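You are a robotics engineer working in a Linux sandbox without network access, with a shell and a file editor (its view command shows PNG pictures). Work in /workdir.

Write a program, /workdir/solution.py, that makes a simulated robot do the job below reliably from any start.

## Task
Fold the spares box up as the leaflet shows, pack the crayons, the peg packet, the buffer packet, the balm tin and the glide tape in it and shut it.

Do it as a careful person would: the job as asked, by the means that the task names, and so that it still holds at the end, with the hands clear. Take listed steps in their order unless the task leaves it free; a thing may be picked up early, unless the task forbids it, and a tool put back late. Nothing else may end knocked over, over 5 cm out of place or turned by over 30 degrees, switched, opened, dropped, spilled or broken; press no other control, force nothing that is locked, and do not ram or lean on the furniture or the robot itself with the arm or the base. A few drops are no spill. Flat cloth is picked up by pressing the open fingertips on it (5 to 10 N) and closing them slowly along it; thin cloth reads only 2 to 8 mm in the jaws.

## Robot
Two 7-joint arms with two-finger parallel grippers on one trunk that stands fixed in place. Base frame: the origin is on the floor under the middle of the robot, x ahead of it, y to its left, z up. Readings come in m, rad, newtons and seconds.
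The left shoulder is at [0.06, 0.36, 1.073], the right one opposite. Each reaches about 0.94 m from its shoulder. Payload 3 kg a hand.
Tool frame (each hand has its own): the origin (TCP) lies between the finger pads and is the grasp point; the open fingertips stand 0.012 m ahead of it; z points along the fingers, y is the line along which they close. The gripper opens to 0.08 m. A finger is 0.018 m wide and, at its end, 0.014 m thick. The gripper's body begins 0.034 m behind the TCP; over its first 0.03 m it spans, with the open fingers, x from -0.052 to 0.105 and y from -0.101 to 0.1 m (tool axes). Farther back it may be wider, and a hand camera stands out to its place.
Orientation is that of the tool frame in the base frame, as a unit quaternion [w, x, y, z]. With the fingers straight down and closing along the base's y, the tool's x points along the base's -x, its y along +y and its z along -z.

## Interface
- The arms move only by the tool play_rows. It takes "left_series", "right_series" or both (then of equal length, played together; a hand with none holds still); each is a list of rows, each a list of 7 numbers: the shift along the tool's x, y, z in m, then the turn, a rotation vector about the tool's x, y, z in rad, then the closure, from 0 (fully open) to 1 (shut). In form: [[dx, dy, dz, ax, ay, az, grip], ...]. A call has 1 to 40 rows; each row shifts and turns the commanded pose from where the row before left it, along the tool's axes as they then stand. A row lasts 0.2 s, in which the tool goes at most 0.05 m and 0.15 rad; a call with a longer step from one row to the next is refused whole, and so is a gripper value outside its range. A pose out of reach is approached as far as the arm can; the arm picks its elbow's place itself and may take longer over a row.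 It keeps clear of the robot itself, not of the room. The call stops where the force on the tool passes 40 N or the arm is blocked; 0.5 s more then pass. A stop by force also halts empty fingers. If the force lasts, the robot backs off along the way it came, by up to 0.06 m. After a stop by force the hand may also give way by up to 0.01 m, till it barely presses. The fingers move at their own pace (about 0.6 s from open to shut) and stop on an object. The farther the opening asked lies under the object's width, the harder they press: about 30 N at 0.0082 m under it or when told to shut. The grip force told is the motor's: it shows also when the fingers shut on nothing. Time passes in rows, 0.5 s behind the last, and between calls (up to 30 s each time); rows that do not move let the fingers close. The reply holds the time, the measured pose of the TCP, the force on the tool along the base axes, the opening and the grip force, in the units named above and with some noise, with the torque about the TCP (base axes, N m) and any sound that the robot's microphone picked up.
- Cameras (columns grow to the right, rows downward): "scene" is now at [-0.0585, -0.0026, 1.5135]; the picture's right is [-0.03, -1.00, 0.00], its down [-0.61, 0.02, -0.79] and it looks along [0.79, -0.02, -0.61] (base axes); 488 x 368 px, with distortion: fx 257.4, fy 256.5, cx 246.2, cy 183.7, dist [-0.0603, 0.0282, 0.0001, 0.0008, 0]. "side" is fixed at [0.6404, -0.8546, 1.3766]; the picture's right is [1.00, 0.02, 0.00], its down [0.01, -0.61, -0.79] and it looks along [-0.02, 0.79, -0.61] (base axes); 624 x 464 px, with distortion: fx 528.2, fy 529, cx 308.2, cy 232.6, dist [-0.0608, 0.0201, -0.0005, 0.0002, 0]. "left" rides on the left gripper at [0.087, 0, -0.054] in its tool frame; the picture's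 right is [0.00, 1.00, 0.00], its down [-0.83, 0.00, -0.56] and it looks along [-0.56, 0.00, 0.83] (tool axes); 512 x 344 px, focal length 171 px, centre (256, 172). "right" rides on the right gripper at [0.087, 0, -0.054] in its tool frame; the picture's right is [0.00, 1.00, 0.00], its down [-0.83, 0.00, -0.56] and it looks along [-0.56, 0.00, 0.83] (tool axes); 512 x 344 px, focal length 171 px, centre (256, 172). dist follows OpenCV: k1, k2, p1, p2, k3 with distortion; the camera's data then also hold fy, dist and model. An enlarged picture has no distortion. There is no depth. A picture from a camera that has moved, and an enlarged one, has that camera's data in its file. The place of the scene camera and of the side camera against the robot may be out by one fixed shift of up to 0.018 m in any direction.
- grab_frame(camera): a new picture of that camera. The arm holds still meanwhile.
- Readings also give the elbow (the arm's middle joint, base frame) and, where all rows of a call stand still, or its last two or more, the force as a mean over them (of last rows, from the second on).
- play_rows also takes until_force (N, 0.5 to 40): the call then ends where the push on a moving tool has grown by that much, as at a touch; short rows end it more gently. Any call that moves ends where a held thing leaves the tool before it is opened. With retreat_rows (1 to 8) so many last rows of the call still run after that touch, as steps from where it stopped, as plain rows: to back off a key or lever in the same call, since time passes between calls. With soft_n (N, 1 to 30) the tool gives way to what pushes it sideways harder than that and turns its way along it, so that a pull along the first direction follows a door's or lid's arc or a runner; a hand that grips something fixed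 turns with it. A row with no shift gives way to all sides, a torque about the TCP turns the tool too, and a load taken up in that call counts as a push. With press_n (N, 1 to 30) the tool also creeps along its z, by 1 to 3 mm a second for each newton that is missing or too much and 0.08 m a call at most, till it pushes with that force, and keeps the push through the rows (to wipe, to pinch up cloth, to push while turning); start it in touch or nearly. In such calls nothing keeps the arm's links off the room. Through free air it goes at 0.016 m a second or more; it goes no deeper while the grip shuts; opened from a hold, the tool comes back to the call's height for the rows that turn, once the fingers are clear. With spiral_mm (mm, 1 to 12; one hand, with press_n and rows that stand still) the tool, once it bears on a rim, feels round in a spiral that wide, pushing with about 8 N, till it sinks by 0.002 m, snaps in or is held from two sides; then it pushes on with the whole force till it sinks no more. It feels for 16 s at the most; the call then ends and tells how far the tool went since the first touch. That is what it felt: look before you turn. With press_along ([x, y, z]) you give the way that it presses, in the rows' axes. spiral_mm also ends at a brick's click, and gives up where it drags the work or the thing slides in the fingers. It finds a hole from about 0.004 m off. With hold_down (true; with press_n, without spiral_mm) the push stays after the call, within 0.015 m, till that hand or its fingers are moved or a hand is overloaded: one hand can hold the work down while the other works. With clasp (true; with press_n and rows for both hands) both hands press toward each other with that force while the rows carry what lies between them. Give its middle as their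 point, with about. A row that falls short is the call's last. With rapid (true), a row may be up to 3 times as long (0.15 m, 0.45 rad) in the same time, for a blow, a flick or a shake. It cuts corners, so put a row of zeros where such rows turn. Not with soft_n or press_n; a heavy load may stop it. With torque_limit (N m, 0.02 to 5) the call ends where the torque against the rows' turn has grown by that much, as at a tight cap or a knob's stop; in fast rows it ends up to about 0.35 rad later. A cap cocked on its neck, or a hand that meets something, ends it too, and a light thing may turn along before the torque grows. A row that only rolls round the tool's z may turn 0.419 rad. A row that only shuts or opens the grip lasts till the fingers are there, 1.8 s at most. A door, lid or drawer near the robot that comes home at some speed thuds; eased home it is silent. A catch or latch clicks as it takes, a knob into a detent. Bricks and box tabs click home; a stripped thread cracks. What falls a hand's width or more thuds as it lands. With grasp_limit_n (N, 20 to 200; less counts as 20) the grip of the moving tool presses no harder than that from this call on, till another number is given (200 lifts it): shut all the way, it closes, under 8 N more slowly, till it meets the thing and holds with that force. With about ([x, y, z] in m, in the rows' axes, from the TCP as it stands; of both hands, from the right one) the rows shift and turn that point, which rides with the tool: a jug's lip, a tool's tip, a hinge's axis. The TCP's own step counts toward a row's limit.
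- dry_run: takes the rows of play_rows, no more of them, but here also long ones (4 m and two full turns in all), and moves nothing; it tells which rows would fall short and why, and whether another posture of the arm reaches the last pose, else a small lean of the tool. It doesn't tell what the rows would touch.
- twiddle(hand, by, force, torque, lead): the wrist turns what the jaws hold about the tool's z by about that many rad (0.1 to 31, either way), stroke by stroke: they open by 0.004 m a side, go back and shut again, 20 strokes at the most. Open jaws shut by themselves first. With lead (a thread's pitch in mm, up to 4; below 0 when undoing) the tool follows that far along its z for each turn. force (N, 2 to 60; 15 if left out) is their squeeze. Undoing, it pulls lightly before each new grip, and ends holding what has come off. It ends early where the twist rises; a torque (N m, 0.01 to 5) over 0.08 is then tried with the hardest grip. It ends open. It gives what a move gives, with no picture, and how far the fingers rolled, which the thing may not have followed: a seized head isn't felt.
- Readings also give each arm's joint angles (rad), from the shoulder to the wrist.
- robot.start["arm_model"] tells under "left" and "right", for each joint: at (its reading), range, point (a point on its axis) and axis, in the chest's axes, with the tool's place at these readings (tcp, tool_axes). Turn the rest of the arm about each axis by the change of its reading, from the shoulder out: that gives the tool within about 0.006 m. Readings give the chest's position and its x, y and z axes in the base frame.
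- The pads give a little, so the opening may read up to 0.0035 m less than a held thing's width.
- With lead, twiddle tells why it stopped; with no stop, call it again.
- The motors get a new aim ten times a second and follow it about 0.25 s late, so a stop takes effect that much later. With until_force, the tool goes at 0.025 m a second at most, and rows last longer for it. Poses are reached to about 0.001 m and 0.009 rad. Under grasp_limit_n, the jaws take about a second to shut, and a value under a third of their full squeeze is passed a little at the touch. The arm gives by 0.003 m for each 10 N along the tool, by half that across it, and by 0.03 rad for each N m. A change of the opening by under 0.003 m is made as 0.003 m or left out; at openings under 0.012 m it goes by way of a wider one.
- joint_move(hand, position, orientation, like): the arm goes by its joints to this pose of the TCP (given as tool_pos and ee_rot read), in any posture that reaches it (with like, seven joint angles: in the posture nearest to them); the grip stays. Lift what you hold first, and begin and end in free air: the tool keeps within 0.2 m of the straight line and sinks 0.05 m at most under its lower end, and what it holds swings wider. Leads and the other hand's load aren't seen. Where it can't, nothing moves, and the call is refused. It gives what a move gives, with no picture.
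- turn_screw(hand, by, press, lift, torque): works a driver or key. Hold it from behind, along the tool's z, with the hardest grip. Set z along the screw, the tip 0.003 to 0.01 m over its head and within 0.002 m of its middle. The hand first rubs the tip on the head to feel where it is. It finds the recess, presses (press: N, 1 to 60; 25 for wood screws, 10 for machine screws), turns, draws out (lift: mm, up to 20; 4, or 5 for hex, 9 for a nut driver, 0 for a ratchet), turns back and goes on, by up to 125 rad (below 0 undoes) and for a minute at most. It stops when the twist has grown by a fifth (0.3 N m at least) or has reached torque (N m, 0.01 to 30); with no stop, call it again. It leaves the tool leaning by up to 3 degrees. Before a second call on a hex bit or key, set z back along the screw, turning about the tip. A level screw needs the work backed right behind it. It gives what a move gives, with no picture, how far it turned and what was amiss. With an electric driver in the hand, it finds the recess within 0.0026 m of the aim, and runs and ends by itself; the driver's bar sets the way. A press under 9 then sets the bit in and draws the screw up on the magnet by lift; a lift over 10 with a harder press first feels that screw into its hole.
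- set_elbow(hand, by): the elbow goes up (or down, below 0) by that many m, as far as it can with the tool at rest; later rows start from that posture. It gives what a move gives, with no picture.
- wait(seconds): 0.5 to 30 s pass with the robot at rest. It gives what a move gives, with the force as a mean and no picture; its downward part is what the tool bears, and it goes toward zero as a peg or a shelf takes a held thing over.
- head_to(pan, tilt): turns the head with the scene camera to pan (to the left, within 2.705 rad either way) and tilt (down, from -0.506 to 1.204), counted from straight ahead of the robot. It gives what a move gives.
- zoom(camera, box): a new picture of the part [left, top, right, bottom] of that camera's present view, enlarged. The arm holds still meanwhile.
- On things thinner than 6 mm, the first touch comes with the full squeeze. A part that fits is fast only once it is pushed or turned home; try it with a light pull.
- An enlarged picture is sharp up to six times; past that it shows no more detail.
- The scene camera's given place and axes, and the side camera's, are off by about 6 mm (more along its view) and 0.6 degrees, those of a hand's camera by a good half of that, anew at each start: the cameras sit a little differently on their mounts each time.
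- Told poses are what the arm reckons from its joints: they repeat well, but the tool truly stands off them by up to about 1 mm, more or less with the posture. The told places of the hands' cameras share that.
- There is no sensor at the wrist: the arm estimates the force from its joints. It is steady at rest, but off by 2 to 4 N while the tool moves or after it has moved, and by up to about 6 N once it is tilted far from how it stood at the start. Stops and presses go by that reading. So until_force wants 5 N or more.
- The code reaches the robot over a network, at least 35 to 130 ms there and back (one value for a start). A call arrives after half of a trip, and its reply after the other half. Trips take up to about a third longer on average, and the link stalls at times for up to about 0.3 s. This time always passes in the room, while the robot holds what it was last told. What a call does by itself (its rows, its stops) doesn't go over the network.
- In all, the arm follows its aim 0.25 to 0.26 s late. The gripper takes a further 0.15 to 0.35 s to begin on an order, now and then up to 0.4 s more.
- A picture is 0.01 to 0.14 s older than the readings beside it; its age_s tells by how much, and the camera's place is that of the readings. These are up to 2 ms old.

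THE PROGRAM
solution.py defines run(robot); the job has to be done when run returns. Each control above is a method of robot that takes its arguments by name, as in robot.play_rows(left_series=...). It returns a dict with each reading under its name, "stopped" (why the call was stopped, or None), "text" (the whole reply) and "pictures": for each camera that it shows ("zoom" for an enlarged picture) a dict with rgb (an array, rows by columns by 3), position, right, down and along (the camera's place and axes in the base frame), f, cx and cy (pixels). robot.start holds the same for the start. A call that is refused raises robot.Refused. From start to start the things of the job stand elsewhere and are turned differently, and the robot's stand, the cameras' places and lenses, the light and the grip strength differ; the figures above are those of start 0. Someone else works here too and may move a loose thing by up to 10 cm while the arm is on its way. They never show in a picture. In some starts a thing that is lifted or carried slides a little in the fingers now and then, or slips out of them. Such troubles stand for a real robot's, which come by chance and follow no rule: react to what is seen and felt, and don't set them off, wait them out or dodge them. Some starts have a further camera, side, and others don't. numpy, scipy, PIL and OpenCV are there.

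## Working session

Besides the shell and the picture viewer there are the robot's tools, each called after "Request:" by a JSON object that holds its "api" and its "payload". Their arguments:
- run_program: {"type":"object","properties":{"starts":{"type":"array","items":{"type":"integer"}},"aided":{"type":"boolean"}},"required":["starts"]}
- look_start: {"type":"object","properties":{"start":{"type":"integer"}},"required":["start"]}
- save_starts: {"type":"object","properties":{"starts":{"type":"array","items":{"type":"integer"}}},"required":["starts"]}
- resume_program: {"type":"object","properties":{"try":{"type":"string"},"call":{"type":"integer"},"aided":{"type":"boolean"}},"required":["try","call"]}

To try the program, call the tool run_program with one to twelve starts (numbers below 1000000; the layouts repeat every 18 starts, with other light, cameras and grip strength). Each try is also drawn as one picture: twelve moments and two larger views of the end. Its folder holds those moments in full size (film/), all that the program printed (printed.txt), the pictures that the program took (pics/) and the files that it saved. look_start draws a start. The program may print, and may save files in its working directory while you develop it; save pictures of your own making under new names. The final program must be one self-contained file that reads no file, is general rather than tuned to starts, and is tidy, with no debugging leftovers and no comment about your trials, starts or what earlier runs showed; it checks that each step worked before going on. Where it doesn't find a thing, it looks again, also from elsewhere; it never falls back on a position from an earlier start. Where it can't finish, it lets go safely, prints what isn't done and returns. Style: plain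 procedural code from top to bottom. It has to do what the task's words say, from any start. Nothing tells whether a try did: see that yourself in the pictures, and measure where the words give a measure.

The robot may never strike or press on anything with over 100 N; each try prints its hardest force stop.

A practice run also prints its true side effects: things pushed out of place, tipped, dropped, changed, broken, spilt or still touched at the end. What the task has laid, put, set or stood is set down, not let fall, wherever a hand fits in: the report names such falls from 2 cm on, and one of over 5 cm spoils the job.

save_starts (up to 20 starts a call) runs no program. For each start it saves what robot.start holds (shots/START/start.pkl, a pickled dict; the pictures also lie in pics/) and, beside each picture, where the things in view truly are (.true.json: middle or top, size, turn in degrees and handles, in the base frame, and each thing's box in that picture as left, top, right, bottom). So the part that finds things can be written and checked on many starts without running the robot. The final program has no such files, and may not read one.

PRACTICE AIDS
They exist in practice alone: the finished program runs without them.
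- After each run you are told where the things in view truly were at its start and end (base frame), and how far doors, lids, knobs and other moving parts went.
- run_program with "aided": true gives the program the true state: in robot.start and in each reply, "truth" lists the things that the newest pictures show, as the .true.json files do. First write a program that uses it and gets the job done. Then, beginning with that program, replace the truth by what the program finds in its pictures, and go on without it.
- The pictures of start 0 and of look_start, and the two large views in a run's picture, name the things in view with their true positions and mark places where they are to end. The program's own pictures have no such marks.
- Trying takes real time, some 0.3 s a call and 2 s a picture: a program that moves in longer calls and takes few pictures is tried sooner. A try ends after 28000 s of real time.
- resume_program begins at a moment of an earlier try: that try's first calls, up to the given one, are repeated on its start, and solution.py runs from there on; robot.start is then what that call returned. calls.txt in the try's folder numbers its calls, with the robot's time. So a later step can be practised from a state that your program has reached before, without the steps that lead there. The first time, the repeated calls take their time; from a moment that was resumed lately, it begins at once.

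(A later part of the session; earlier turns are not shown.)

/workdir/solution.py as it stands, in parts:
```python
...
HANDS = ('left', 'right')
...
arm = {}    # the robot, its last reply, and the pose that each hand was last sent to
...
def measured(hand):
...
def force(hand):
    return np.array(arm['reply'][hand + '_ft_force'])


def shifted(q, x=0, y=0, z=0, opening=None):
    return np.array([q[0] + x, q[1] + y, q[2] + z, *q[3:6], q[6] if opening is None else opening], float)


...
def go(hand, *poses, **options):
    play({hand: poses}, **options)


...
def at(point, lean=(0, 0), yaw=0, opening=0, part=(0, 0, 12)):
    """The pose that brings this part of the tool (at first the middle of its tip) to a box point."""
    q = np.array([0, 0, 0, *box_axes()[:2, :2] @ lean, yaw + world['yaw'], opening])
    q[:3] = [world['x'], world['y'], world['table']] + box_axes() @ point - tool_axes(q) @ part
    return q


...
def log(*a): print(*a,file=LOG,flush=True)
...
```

```bash
cd /workdir && cat > w/roll_lib.py <<'E'
def A(tag=''):
    T=D['T']; g=lambda n:T['spares box '+n][1]['now']
    log('  A',tag,*[f"{k}={g(n):.1f}" for k,n in (('h1','front wall'),('h2','wall top'),('h3','inner wall'),('sN','left side'),('sF','right side'),('eN','left front ear'),('eF','right front ear')) if 'spares box '+n in T],f"z{measured('right')[2]-752:.1f} w{measured('right')[6]:.1f}",force('left').round(),force('right').round(),arm['reply']['stopped'] or '',arm['clicks'])
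def astride(height, lean=0, gap=34, opening=None):
    return shifted(at([0, -88.5, height], (0, lean), 0, gap, (0, -gap / 2, 12)), opening=opening)
def G(*p,tag='',**k):
    k.setdefault('until_force',40); go('right',*p,**k); A(tag)
E
./R 065_start0 'rolling' vis <<'E'
pass
E
cat w/roll_lib.py >> solution.py; cat >> solution.py <<'E'
def dev_run():
    arm.update(left=np.array([0,0,0,0,0,-90.,0]),right=np.zeros(7)); arm.update({h:measured(h) for h in HANDS})
    arm['left'][6]=80; arm['right']=astride(-1,0,9.5,0)
    G(astride(11,0,9.5,0),tag='unload',step=3)
    go('left',shifted(arm['left'],z=-4),step=2); A('holder')
    for i in range(2):
        G(astride(11,0,9.5,0),astride(14,7,9.5,0),tag='rock+'); G(astride(11,0,9.5,0),tag='rock0')
    G(astride(14,-7,9.5,0),tag='rock-'); G(astride(11,0,9.5,0),tag='rock0')
    for i in range(2):
        G(*[astride(11,0,12.6)]*5,tag='open')
        G(astride(14,7,12.6),tag='rock+'); G(astride(11,0,12.6),tag='rock0')
        G(*[astride(11,0,9.5,0)]*3,tag='shut')
        G(astride(14,7,9.5,0),tag='rock+'); G(astride(11,0,9.5,0),tag='rock0')
        G(astride(3,0,9.5,0),tag='push',step=2); G(astride(0,0,9.5,0),tag='push',step=2)
        if arm['clicks']: break
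        G(astride(11,0,9.5,0),tag='unload',step=3)
E
```

```text
065_start0 262
```

Request:
{"api": "resume_program", "payload": {"try": "065_start0", "call": 287, "aided": true}}

```text
start 0: the program ran to its end; ended at 613 s after 16 calls; force stops 0; side effects: spares box front is still touched; spares box inner is still touched; spares box right back ear is still touched; spares box left back ear is still touched; picture: runs/067_start0/film.png
truly, at the start (base frame, m): spares box middle [0.691, -0.08, 0.741], turned -2.0 degrees; crayons middle [0.697, 0.306, 0.749], turned -9.0 degrees; spares box inside top [0.691, -0.079, 0.743], turned -2.0 degrees; peg packet middle [0.783, 0.339, 0.75], turned -107.0 degrees; buffer packet middle [0.624, -0.387, 0.749], turned -107.0 degrees; balm tin middle [0.729, -0.398, 0.75], turned -85.0 degrees; glide tape middle [0.924, -0.276, 0.749], turned -65.0 degrees; spares box left lid wing middle [0.586, 0.145, 0.741], turned to 0.0 degrees (shut 90.0, open 0.0); spares box left back ear middle [0.572, 0.035, 0.741], turned to 0.0 degrees (shut 90.0, open 0.0); spares box lid middle [0.697, 0.139, 0.741], turned to 0.0 degrees (shut 90.0, open 0.0); spares box left front ear middle [0.566, -0.189, 0.741], turned to -0.0 degrees (shut 90.0, open 0.0); spares box lid flap middle [0.7, 0.241, 0.741], turned to 0.0 degrees (shut 90.0, open 0.0); spares box back wall middle [0.694, 0.032, 0.741], turned to -0.0 degrees (shut 90.0, open 0.0); spares box left side middle [0.569, -0.077, 0.741], turned to 0.0 degrees (shut 90.0, open 0.0); spares box inner wall middle [0.687, -0.25, 0.741], turned to -0.0 degrees (shut 90.0, open 0.0); spares box wall top middle [0.687, -0.221, 0.741], turned to -0.0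 degrees (shut 90.0, open 0.0)
truly, at the end (base frame, m): spares box middle [0.576, -0.12, 0.741], turned 0.0 degrees; crayons middle [0.697, 0.306, 0.749], turned -9.0 degrees; spares box inside top [0.576, -0.118, 0.743], turned 0.0 degrees; peg packet middle [0.783, 0.339, 0.75], turned -107.0 degrees; buffer packet middle [0.624, -0.387, 0.749], turned -107.0 degrees; balm tin middle [0.729, -0.398, 0.75], turned -85.0 degrees; glide tape middle [0.924, -0.276, 0.749], turned -65.0 degrees; spares box front wall middle [0.575, -0.207, 0.767], turned to 89.8 degrees (shut 90.0, open 0.0); spares box inner wall middle [0.575, -0.2, 0.769], turned to 100.1 degrees (shut 90.0, open 0.0); spares box wall top middle [0.575, -0.203, 0.793], turned to 80.3 degrees (shut 90.0, open 0.0); spares box back wall middle [0.576, -0.008, 0.741], turned to 0.0 degrees (shut 90.0, open 0.0); spares box right front ear middle [0.642, -0.204, 0.766], turned to 89.6 degrees (shut 90.0, open 0.0); spares box left front ear middle [0.509, -0.203, 0.766], turned to 89.6 degrees (shut 90.0, open 0.0); spares box right back ear middle [0.643, -0.032, 0.766], turned to 80.3 degrees (shut 90.0, open 0.0); spares box left back ear middle [0.508, -0.033, 0.766], turned to 81.9 degrees (shut 90.0, open 0.0); spares box right side middle [0.671, -0.12, 0.767], turned to 91.5 degrees (shut 90.0, open 0.0)
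truly, parts that move: spares box left lid wing turns from 90 (shut) to 0 (open) degrees: 0 at the start, 0 to 0 on the way, 0 at the end; spares box left back ear turns from 90 (shut) to 0 (open) degrees: 0 at the start, -25.4 to 144 on the way, 81.9 at the end; spares box lid turns from 90 (shut) to 0 (open) degrees: 0 at the start, 0 to 2.1 on the way, -0 at the end; spares box left front ear turns from 90 (shut) to 0 (open) degrees: -0 at the start, -25.5 to 145.9 on the way, 89.6 at the end; spares box lid flap turns from 90 (shut) to 0 (open) degrees: 0 at the start, 0 to 0.1 on the way, 0.1 at the end; spares box back wall turns from 90 (shut) to 0 (open) degrees: -0 at the start, -0.3 to 1.3 on the way, 0 at the end; spares box left side turns from 90 (shut) to 0 (open) degrees: 0 at the start, 0 to 145.4 on the way, 89.7 at the end; spares box inner wall turns from 90 (shut) to 0 (open) degrees: -0 at the start, -0 to 110.5 on the way, 100.1 at the end
```

```bash
cd /workdir && ./M '^ A|FAIL' 170
```

```text
== runs/067_start0
 A unload h1=89.9 h2=70.8 h3=109.3 sF=91.7 eN=89.6 eF=89.6 z10.5 w9.4 [-3. -0. 5.] [ 1. -0. 0.] 0
 A holder h1=89.9 h2=70.7 h3=109.4 sF=91.7 eN=89.6 eF=89.6 z10.6 w9.4 [-5. -0. 12.] [-1. -1. 1.] 0
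 A rock+ h1=89.9 h2=70.1 h3=110.0 sF=91.7 eN=89.6 eF=89.6 z13.3 w10.8 [-4. -1. 11.] [ 2. -2. -3.] 0
 A rock0 h1=90.0 h2=70.3 h3=109.8 sF=91.7 eN=89.6 eF=89.6 z11.3 w9.4 [-4. -2. 12.] [ 0. -5. 1.] 0
 A rock+ h1=89.9 h2=69.9 h3=110.2 sF=91.7 eN=89.6 eF=89.6 z13.5 w10.6 [-3. 1. 11.] [ 2. -0. -5.] 0
 A rock0 h1=90.0 h2=70.1 h3=110.0 sF=91.7 eN=89.6 eF=89.6 z11.5 w9.2 [-2. 0. 12.] [ 2. -4. 1.] 0
 A rock- h1=90.0 h2=70.5 h3=109.6 sF=91.7 eN=89.6 eF=89.6 z14.4 w10.2 [-2. -0. 11.] [ 0. -6. 3.] 0
 A rock0 h1=90.0 h2=69.6 h3=110.5 sF=91.7 eN=89.6 eF=89.6 z11.3 w9.2 [-2. 0. 12.] [ 0. -2. 1.] 0
 A open h1=89.7 h2=69.8 h3=106.8 sF=91.7 eN=89.6 eF=89.6 z11.1 w12.4 [-2. -0. 12.] [-0. -0. 1.] 0
 A rock+ h1=89.7 h2=69.9 h3=106.7 sF=91.7 eN=89.6 eF=89.6 z14.5 w13.2 [-1. 1. 12.] [-2. -1. -1.] 0
 A rock0 h1=89.7 h2=69.9 h3=106.6 sF=91.2 eN=89.6 eF=89.6 z11.2 w12.4 [-0. 0. 4.] [-1. -3. 1.] stopped in row 1 (right hand): the held thing left the tool
 A shut h1=90.0 h2=70.1 h3=110.0 sF=91.5 eN=89.6 eF=89.6 z11.5 w9.2 [-1. -1. 3.] [ 0. -0. -0.] 0
 A rock+ h1=90.0 h2=69.9 h3=110.1 sF=91.5 eN=89.6 eF=89.6 z13.7 w10.6 [-1. -0. 3.] [-1. -2. -4.] 0
 A rock0 h1=89.7 h2=77.4 h3=102.9 sF=91.5 eN=89.6 eF=89.6 z11.8 w9.4 [-1. 0. 3.] [ 0. -3. -1.] 0
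 A push h1=89.7 h2=78.0 h3=102.3 sF=91.5 eN=89.6 eF=89.6 z11.3 w9.4 [0. 1. 2.] [-3. -6. 17.] 0
 A push h1=89.8 h2=80.3 h3=100.1 sF=91.5 eN=89.6 eF=89.6 z10.9 w9.4 [0. 0. 2.] [-6. -6. 24.] 2
```

```bash
cd /workdir && sed -i 's/arm\[.clicks.\])$/arm["clicks"],"tab %.2f"%(-51.2*cos(g("front wall"))-6.8*cos(g("front wall")+g("wall top"))-51*cos(g("front wall")+g("wall top")+g("inner wall"))))/' w/roll_lib.py && ./R 065_start0 'rolling' vis <<'E'
pass
E
cat w/roll_lib.py >> solution.py; cat >> solution.py <<'E'
def dev_run():
    arm.update(left=np.array([0,0,0,0,0,-90.,0]),right=np.zeros(7)); arm.update({h:measured(h) for h in HANDS})
    arm['left'][6]=80; arm['right']=astride(-1,0,9.5,0)
    G(astride(13,0,9.5,0),tag='unload',step=3)
    for gap in (11.4,11,10.6,10.2,9.8,9.4,9.0):
        G(*[astride(13,0,9.5,15)]*4,tag='open')
        G(*[astride(13,0,9.5,gap)]*5,tag=f'gap {gap}')
        if D['T']['spares box wall top'][1]['now']>74: break
    for h in (9,7,5,3,1,-1):
        G(astride(h,0,9.5,gap),tag=f'push {h}',step=2)
        if arm['clicks']>1: break
E
```

```text
065_start0 262
```

Request:
{"api": "resume_program", "payload": {"try": "065_start0", "call": 287, "aided": true}}

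```text
start 0: the program ran to its end; ended at 627 s after 21 calls; force stops 0; side effects: spares box front is still touched; spares box inner is still touched; spares box right back ear is still touched; spares box left back ear is still touched; spares box roll is still touched; picture: runs/068_start0/film.png
truly, at the start (base frame, m): spares box middle [0.691, -0.08, 0.741], turned -2.0 degrees; crayons middle [0.697, 0.306, 0.749], turned -9.0 degrees; spares box inside top [0.691, -0.079, 0.743], turned -2.0 degrees; peg packet middle [0.783, 0.339, 0.75], turned -107.0 degrees; buffer packet middle [0.624, -0.387, 0.749], turned -107.0 degrees; balm tin middle [0.729, -0.398, 0.75], turned -85.0 degrees; glide tape middle [0.924, -0.276, 0.749], turned -65.0 degrees; spares box left lid wing middle [0.586, 0.145, 0.741], turned to 0.0 degrees (shut 90.0, open 0.0); spares box left back ear middle [0.572, 0.035, 0.741], turned to 0.0 degrees (shut 90.0, open 0.0); spares box lid middle [0.697, 0.139, 0.741], turned to 0.0 degrees (shut 90.0, open 0.0); spares box left front ear middle [0.566, -0.189, 0.741], turned to -0.0 degrees (shut 90.0, open 0.0); spares box lid flap middle [0.7, 0.241, 0.741], turned to 0.0 degrees (shut 90.0, open 0.0); spares box back wall middle [0.694, 0.032, 0.741], turned to -0.0 degrees (shut 90.0, open 0.0); spares box left side middle [0.569, -0.077, 0.741], turned to 0.0 degrees (shut 90.0, open 0.0); spares box inner wall middle [0.687, -0.25, 0.741], turned to -0.0 degrees (shut 90.0, open 0.0); spares box wall top middle [0.687, -0.221, 0.741], turned to -0.0 degrees (shut 90.0, open 0.0)
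truly, at the end (base frame, m): spares box middle [0.575, -0.119, 0.741], turned 0.0 degrees; crayons middle [0.697, 0.306, 0.749], turned -9.0 degrees; spares box inside top [0.575, -0.118, 0.743], turned 0.0 degrees; peg packet middle [0.783, 0.339, 0.75], turned -107.0 degrees; buffer packet middle [0.624, -0.387, 0.749], turned -107.0 degrees; balm tin middle [0.729, -0.398, 0.75], turned -85.0 degrees; glide tape middle [0.924, -0.276, 0.749], turned -65.0 degrees; spares box front wall middle [0.575, -0.206, 0.767], turned to 89.9 degrees (shut 90.0, open 0.0); spares box inner wall middle [0.575, -0.2, 0.77], turned to 109.4 degrees (shut 90.0, open 0.0); spares box wall top middle [0.575, -0.203, 0.794], turned to 70.6 degrees (shut 90.0, open 0.0); spares box back wall middle [0.576, -0.007, 0.741], turned to 0.0 degrees (shut 90.0, open 0.0); spares box right front ear middle [0.641, -0.203, 0.766], turned to 89.6 degrees (shut 90.0, open 0.0); spares box left front ear middle [0.509, -0.203, 0.766], turned to 89.6 degrees (shut 90.0, open 0.0); spares box right back ear middle [0.643, -0.032, 0.766], turned to 80.6 degrees (shut 90.0, open 0.0); spares box left back ear middle [0.508, -0.032, 0.766], turned to 81.2 degrees (shut 90.0, open 0.0); spares box right side middle [0.671, -0.12, 0.767], turned to 91.7 degrees (shut 90.0, open 0.0)
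truly, parts that move: spares box left lid wing turns from 90 (shut) to 0 (open) degrees: 0 at the start, 0 to 0 on the way, 0 at the end; spares box left back ear turns from 90 (shut) to 0 (open) degrees: 0 at the start, 0 to 81.5 on the way, 81.2 at the end; spares box lid turns from 90 (shut) to 0 (open) degrees: 0 at the start, 0 to 0 on the way, 0 at the end; spares box left front ear turns from 90 (shut) to 0 (open) degrees: -0 at the start, -0 to 89.6 on the way, 89.6 at the end; spares box lid flap turns from 90 (shut) to 0 (open) degrees: 0 at the start, 0 to 0 on the way, 0 at the end; spares box back wall turns from 90 (shut) to 0 (open) degrees: -0 at the start, -0 to 0.6 on the way, 0 at the end; spares box left side turns from 90 (shut) to 0 (open) degrees: 0 at the start, 0 to 0 on the way, 0 at the end; spares box inner wall turns from 90 (shut) to 0 (open) degrees: -0 at the start, -0 to 110.3 on the way, 109.4 at the end
```

```bash
cd /workdir && ./M '^ A|FAIL' 170 | sed -E 's/ (sN|sF|eN|eF)=[0-9.]+//g'
```

```text
== runs/068_start0
 A unload h1=89.9 h2=70.7 h3=109.4 z12.0 w9.4 [-2. 0. 4.] [ 2. -1. -2.] 0 tab 6.32
 A open h1=89.8 h2=69.6 h3=108.7 z12.5 w15.4 [-2. -1. 4.] [ 0. -2. -0.] 0 tab 7.88
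 A gap 11.4 h1=89.9 h2=69.5 h3=108.8 z12.5 w11.3 [-2. -1. 4.] [ 0. -2. -1.] 0 tab 7.88
 A open h1=89.4 h2=70.6 h3=103.6 z12.7 w15.7 [-2. -1. 4.] [ 2. 0. -2.] 0 tab 11.54
 A gap 11 h1=89.5 h2=70.2 h3=104.8 z12.8 w13.0 [-2. -1. 5.] [ 3. -3. -2.] 0 tab 10.82
 A open h1=89.3 h2=71.5 h3=101.8 z12.4 w14.6 [-2. -1. 5.] [ 1. 1. -0.] 0 tab 12.36
 A gap 10.6 h1=89.8 h2=69.7 h3=107.5 z12.8 w11.4 [-1. -0. 5.] [-1. -4. 0.] 0 tab 8.86
 A open h1=89.7 h2=69.9 h3=107.2 z12.9 w15.4 [-1. -0. 5.] [-0. -2. 0.] 0 tab 8.95
 A gap 10.2 h1=89.7 h2=69.8 h3=107.2 z12.4 w11.5 [-1. -0. 5.] [ 0. -2. -0.] 0 tab 9.04
 A open h1=89.7 h2=69.9 h3=107.1 z12.5 w15.5 [-1. -1. 5.] [ 0. -2. -1.] 0 tab 9.04
 A gap 9.8 h1=89.7 h2=69.8 h3=107.3 z12.7 w11.3 [-1. -0. 5.] [ 0. -3. -1.] 0 tab 8.95
 A open h1=89.7 h2=69.9 h3=107.1 z12.7 w15.4 [-1. -1. 5.] [ 0. -3. -1.] 0 tab 9.04
 A gap 9.4 h1=89.8 h2=69.7 h3=107.7 z12.9 w11.0 [-1. -1. 5.] [ 0. -4. -1.] 0 tab 8.68
 A open h1=89.7 h2=69.8 h3=107.5 z13.2 w15.0 [-1. -1. 5.] [ 0. -2. 0.] 0 tab 8.77
 A gap 9.0 h1=90.0 h2=69.7 h3=110.3 z12.5 w9.4 [-1. -1. 5.] [ 1. -4. 0.] 0 tab 6.38
 A push 9 h1=90.0 h2=69.8 h3=110.2 z12.5 w9.4 [-1. -1. 5.] [-2. -5. 8.] 0 tab 6.38
 A push 7 h1=90.0 h2=70.0 h3=110.1 z11.4 w9.4 [-1. -1. 5.] [-2. -4. 11.] 0 tab 6.30
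 A push 5 h1=90.0 h2=70.1 h3=109.9 z10.3 w9.4 [-0. -1. 5.] [-2. -4. 14.] 0 tab 6.39
 A push 3 h1=89.9 h2=70.2 h3=109.9 z10.3 w9.4 [-0. -0. 4.] [-4. -5. 18.] 0 tab 6.30
 A push 1 h1=89.9 h2=70.3 h3=109.7 z10.2 w9.4 [ 0. -1. 4.] [-6. -6. 23.] 0 tab 6.40
 A push -1 h1=89.9 h2=70.6 h3=109.4 z10.2 w9.4 [ 0. -0. 4.] [-8. -6. 28.] 0 tab 6.41
```

```bash
cd /workdir && ./R 065_start0 'rolling' vis <<'E'
pass
E
cat w/roll_lib.py >> solution.py; cat >> solution.py <<'E'
def dev_run():
    arm.update(left=np.array([0,0,0,0,0,-90.,0]),right=np.zeros(7)); arm.update({h:measured(h) for h in HANDS})
    arm['left'][6]=80; arm['right']=astride(-1,0,9.5,0)
    G(astride(13,0,9.5,0),tag='unload',step=3)
    for lean in (12,-12,15):
        G(*[astride(14,lean,9.5,0)]*2,tag=f'lean {lean}')
        gap=max(measured('right')[6],12.2)
        G(*[astride(14,lean,9.5,gap)]*3,tag=f'hold {gap:.1f}')
        for a in np.linspace(lean,0,5)[:-1]:
            G(*[astride(14,b,9.5,gap) for b in a-lean/4*np.array([1/3,2/3,1])],tag=f'un {a-lean/4}')
        G(*[astride(13,0,9.5,0)]*3,tag='shut')
        if D['T']['spares box wall top'][1]['now']>74: break
    for h in (7,5,3,1,-1):
        G(astride(h,0,9.5,0),tag=f'push {h}',step=2)
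        if arm['clicks']>1: break
E
```

```text
065_start0 262
```

Request:
{"api": "resume_program", "payload": {"try": "065_start0", "call": 287, "aided": true}}

```text
start 0: the program ran to its end; ended at 623 s after 20 calls; force stops 0; side effects: spares box front is still touched; spares box inner is still touched; spares box right back ear is still touched; spares box left back ear is still touched; spares box roll is still touched; picture: runs/069_start0/film.png
truly, at the start (base frame, m): spares box middle [0.691, -0.08, 0.741], turned -2.0 degrees; crayons middle [0.697, 0.306, 0.749], turned -9.0 degrees; spares box inside top [0.691, -0.079, 0.743], turned -2.0 degrees; peg packet middle [0.783, 0.339, 0.75], turned -107.0 degrees; buffer packet middle [0.624, -0.387, 0.749], turned -107.0 degrees; balm tin middle [0.729, -0.398, 0.75], turned -85.0 degrees; glide tape middle [0.924, -0.276, 0.749], turned -65.0 degrees; spares box left lid wing middle [0.586, 0.145, 0.741], turned to 0.0 degrees (shut 90.0, open 0.0); spares box left back ear middle [0.572, 0.035, 0.741], turned to 0.0 degrees (shut 90.0, open 0.0); spares box lid middle [0.697, 0.139, 0.741], turned to 0.0 degrees (shut 90.0, open 0.0); spares box left front ear middle [0.566, -0.189, 0.741], turned to -0.0 degrees (shut 90.0, open 0.0); spares box lid flap middle [0.7, 0.241, 0.741], turned to 0.0 degrees (shut 90.0, open 0.0); spares box back wall middle [0.694, 0.032, 0.741], turned to -0.0 degrees (shut 90.0, open 0.0); spares box left side middle [0.569, -0.077, 0.741], turned to 0.0 degrees (shut 90.0, open 0.0); spares box inner wall middle [0.687, -0.25, 0.741], turned to -0.0 degrees (shut 90.0, open 0.0); spares box wall top middle [0.687, -0.221, 0.741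], turned to -0.0 degrees (shut 90.0, open 0.0)
truly, at the end (base frame, m): spares box middle [0.575, -0.119, 0.741], turned 0.0 degrees; crayons middle [0.697, 0.306, 0.749], turned -9.0 degrees; spares box inside top [0.575, -0.118, 0.743], turned 0.0 degrees; peg packet middle [0.783, 0.339, 0.75], turned -107.0 degrees; buffer packet middle [0.624, -0.387, 0.749], turned -107.0 degrees; balm tin middle [0.729, -0.398, 0.75], turned -85.0 degrees; glide tape middle [0.924, -0.276, 0.749], turned -65.0 degrees; spares box front wall middle [0.576, -0.206, 0.767], turned to 89.7 degrees (shut 90.0, open 0.0); spares box inner wall middle [0.576, -0.2, 0.769], turned to 100.3 degrees (shut 90.0, open 0.0); spares box wall top middle [0.576, -0.203, 0.793], turned to 80.1 degrees (shut 90.0, open 0.0); spares box back wall middle [0.575, -0.007, 0.741], turned to 0.0 degrees (shut 90.0, open 0.0); spares box right front ear middle [0.642, -0.203, 0.766], turned to 89.6 degrees (shut 90.0, open 0.0); spares box left front ear middle [0.509, -0.203, 0.766], turned to 89.6 degrees (shut 90.0, open 0.0); spares box right back ear middle [0.643, -0.032, 0.766], turned to 81.4 degrees (shut 90.0, open 0.0); spares box left back ear middle [0.508, -0.032, 0.766], turned to 81.4 degrees (shut 90.0, open 0.0); spares box right side middle [0.671, -0.119, 0.767], turned to 91.5 degrees (shut 90.0, open 0.0)
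truly, parts that move: spares box left lid wing turns from 90 (shut) to 0 (open) degrees: 0 at the start, 0 to 0 on the way, 0 at the end; spares box left back ear turns from 90 (shut) to 0 (open) degrees: 0 at the start, 0 to 83.3 on the way, 81.4 at the end; spares box lid turns from 90 (shut) to 0 (open) degrees: 0 at the start, 0 to 0 on the way, 0 at the end; spares box left front ear turns from 90 (shut) to 0 (open) degrees: -0 at the start, -0 to 89.9 on the way, 89.6 at the end; spares box lid flap turns from 90 (shut) to 0 (open) degrees: 0 at the start, 0 to 0 on the way, 0 at the end; spares box back wall turns from 90 (shut) to 0 (open) degrees: -0 at the start, -0 to 1 on the way, 0 at the end; spares box left side turns from 90 (shut) to 0 (open) degrees: 0 at the start, 0 to 0 on the way, 0 at the end; spares box inner wall turns from 90 (shut) to 0 (open) degrees: -0 at the start, -0 to 110.5 on the way, 100.3 at the end
```

```bash
cd /workdir && ./M '^ A|FAIL' 170 | sed -E 's/ (sN|sF|eN|eF)=[0-9.]+//g'
```

```text
== runs/069_start0
 A unload h1=89.9 h2=70.7 h3=109.4 z12.0 w9.4 [-2. 0. 4.] [ 2. -1. -2.] 0 tab 6.32
 A lean 12 h1=90.0 h2=69.5 h3=110.5 z12.8 w12.2 [-3. -1. 6.] [ 0. -1. -4.] 0 tab 6.37
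 A hold 12.2 h1=89.4 h2=70.5 h3=103.9 z12.8 w15.2 [-2. -0. 5.] [ 1. -2. 0.] 0 tab 11.36
 A un 9.0 h1=89.5 h2=70.5 h3=103.9 z14.2 w14.4 [-2. -0. 5.] [-1. -1. -0.] 0 tab 11.36
 A un 6.0 h1=89.5 h2=70.5 h3=103.9 z14.6 w13.6 [-2. 0. 4.] [ 1. -3. -1.] 0 tab 11.36
 A un 3.0 h1=89.5 h2=70.5 h3=103.9 z14.6 w13.2 [-2. -1. 4.] [ 2. -1. -1.] 0 tab 11.36
 A un 0.0 h1=89.5 h2=70.5 h3=103.9 z14.3 w13.4 [-2. -1. 4.] [-1. -1. -1.] 0 tab 11.36
 A shut h1=90.0 h2=70.2 h3=109.9 z12.9 w9.2 [-2. 0. 5.] [-0. -3. 1.] 0 tab 6.31
 A lean -12 h1=90.5 h2=77.8 h3=102.5 z13.8 w11.6 [-1. 0. 4.] [-0. -3. 4.] 0 tab 6.39
 A hold 12.2 h1=90.5 h2=77.2 h3=103.1 z15.1 w11.2 [-1. 1. 4.] [-1. -3. 1.] 0 tab 6.38
 A un -9.0 h1=90.5 h2=77.7 h3=102.6 z13.5 w11.0 [-1. 1. 4.] [ 1. -1. 1.] 0 tab 6.39
 A un -6.0 h1=90.4 h2=77.3 h3=103.0 z14.0 w10.0 [-1. 0. 4.] [ 2. 1. -1.] 0 tab 6.38
 A un -3.0 h1=90.4 h2=77.0 h3=103.4 z14.4 w9.4 [-2. 1. 6.] [0. 0. 1.] 0 tab 6.28
 A un 0.0 h1=90.2 h2=77.4 h3=101.6 z14.3 w12.4 [-2. -0. 6.] [-1. -0. -0.] 0 tab 7.53
 A shut h1=89.7 h2=78.0 h3=102.3 z13.1 w9.4 [-2. 0. 6.] [ 1. -0. 0.] 0 tab 6.38
 A push 7 h1=89.7 h2=78.3 h3=102.1 z12.6 w9.4 [-1. 0. 5.] [-6. -2. 14.] 0 tab 6.29
 A push 5 h1=89.7 h2=78.5 h3=101.9 z12.6 w9.4 [-0. 0. 5.] [-7. -3. 18.] 0 tab 6.30
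 A push 3 h1=89.7 h2=79.2 h3=101.1 z12.6 w9.4 [-0. 0. 5.] [-9. -4. 23.] 0 tab 6.40
 A push 1 h1=89.7 h2=80.0 h3=100.4 z12.2 w9.5 [-0. 0. 4.] [-7. -4. 25.] 0 tab 6.33
 A push -1 h1=89.7 h2=80.1 h3=100.3 z9.7 w9.4 [-0. 0. 5.] [-6. -5. 26.] 2 tab 6.34
```

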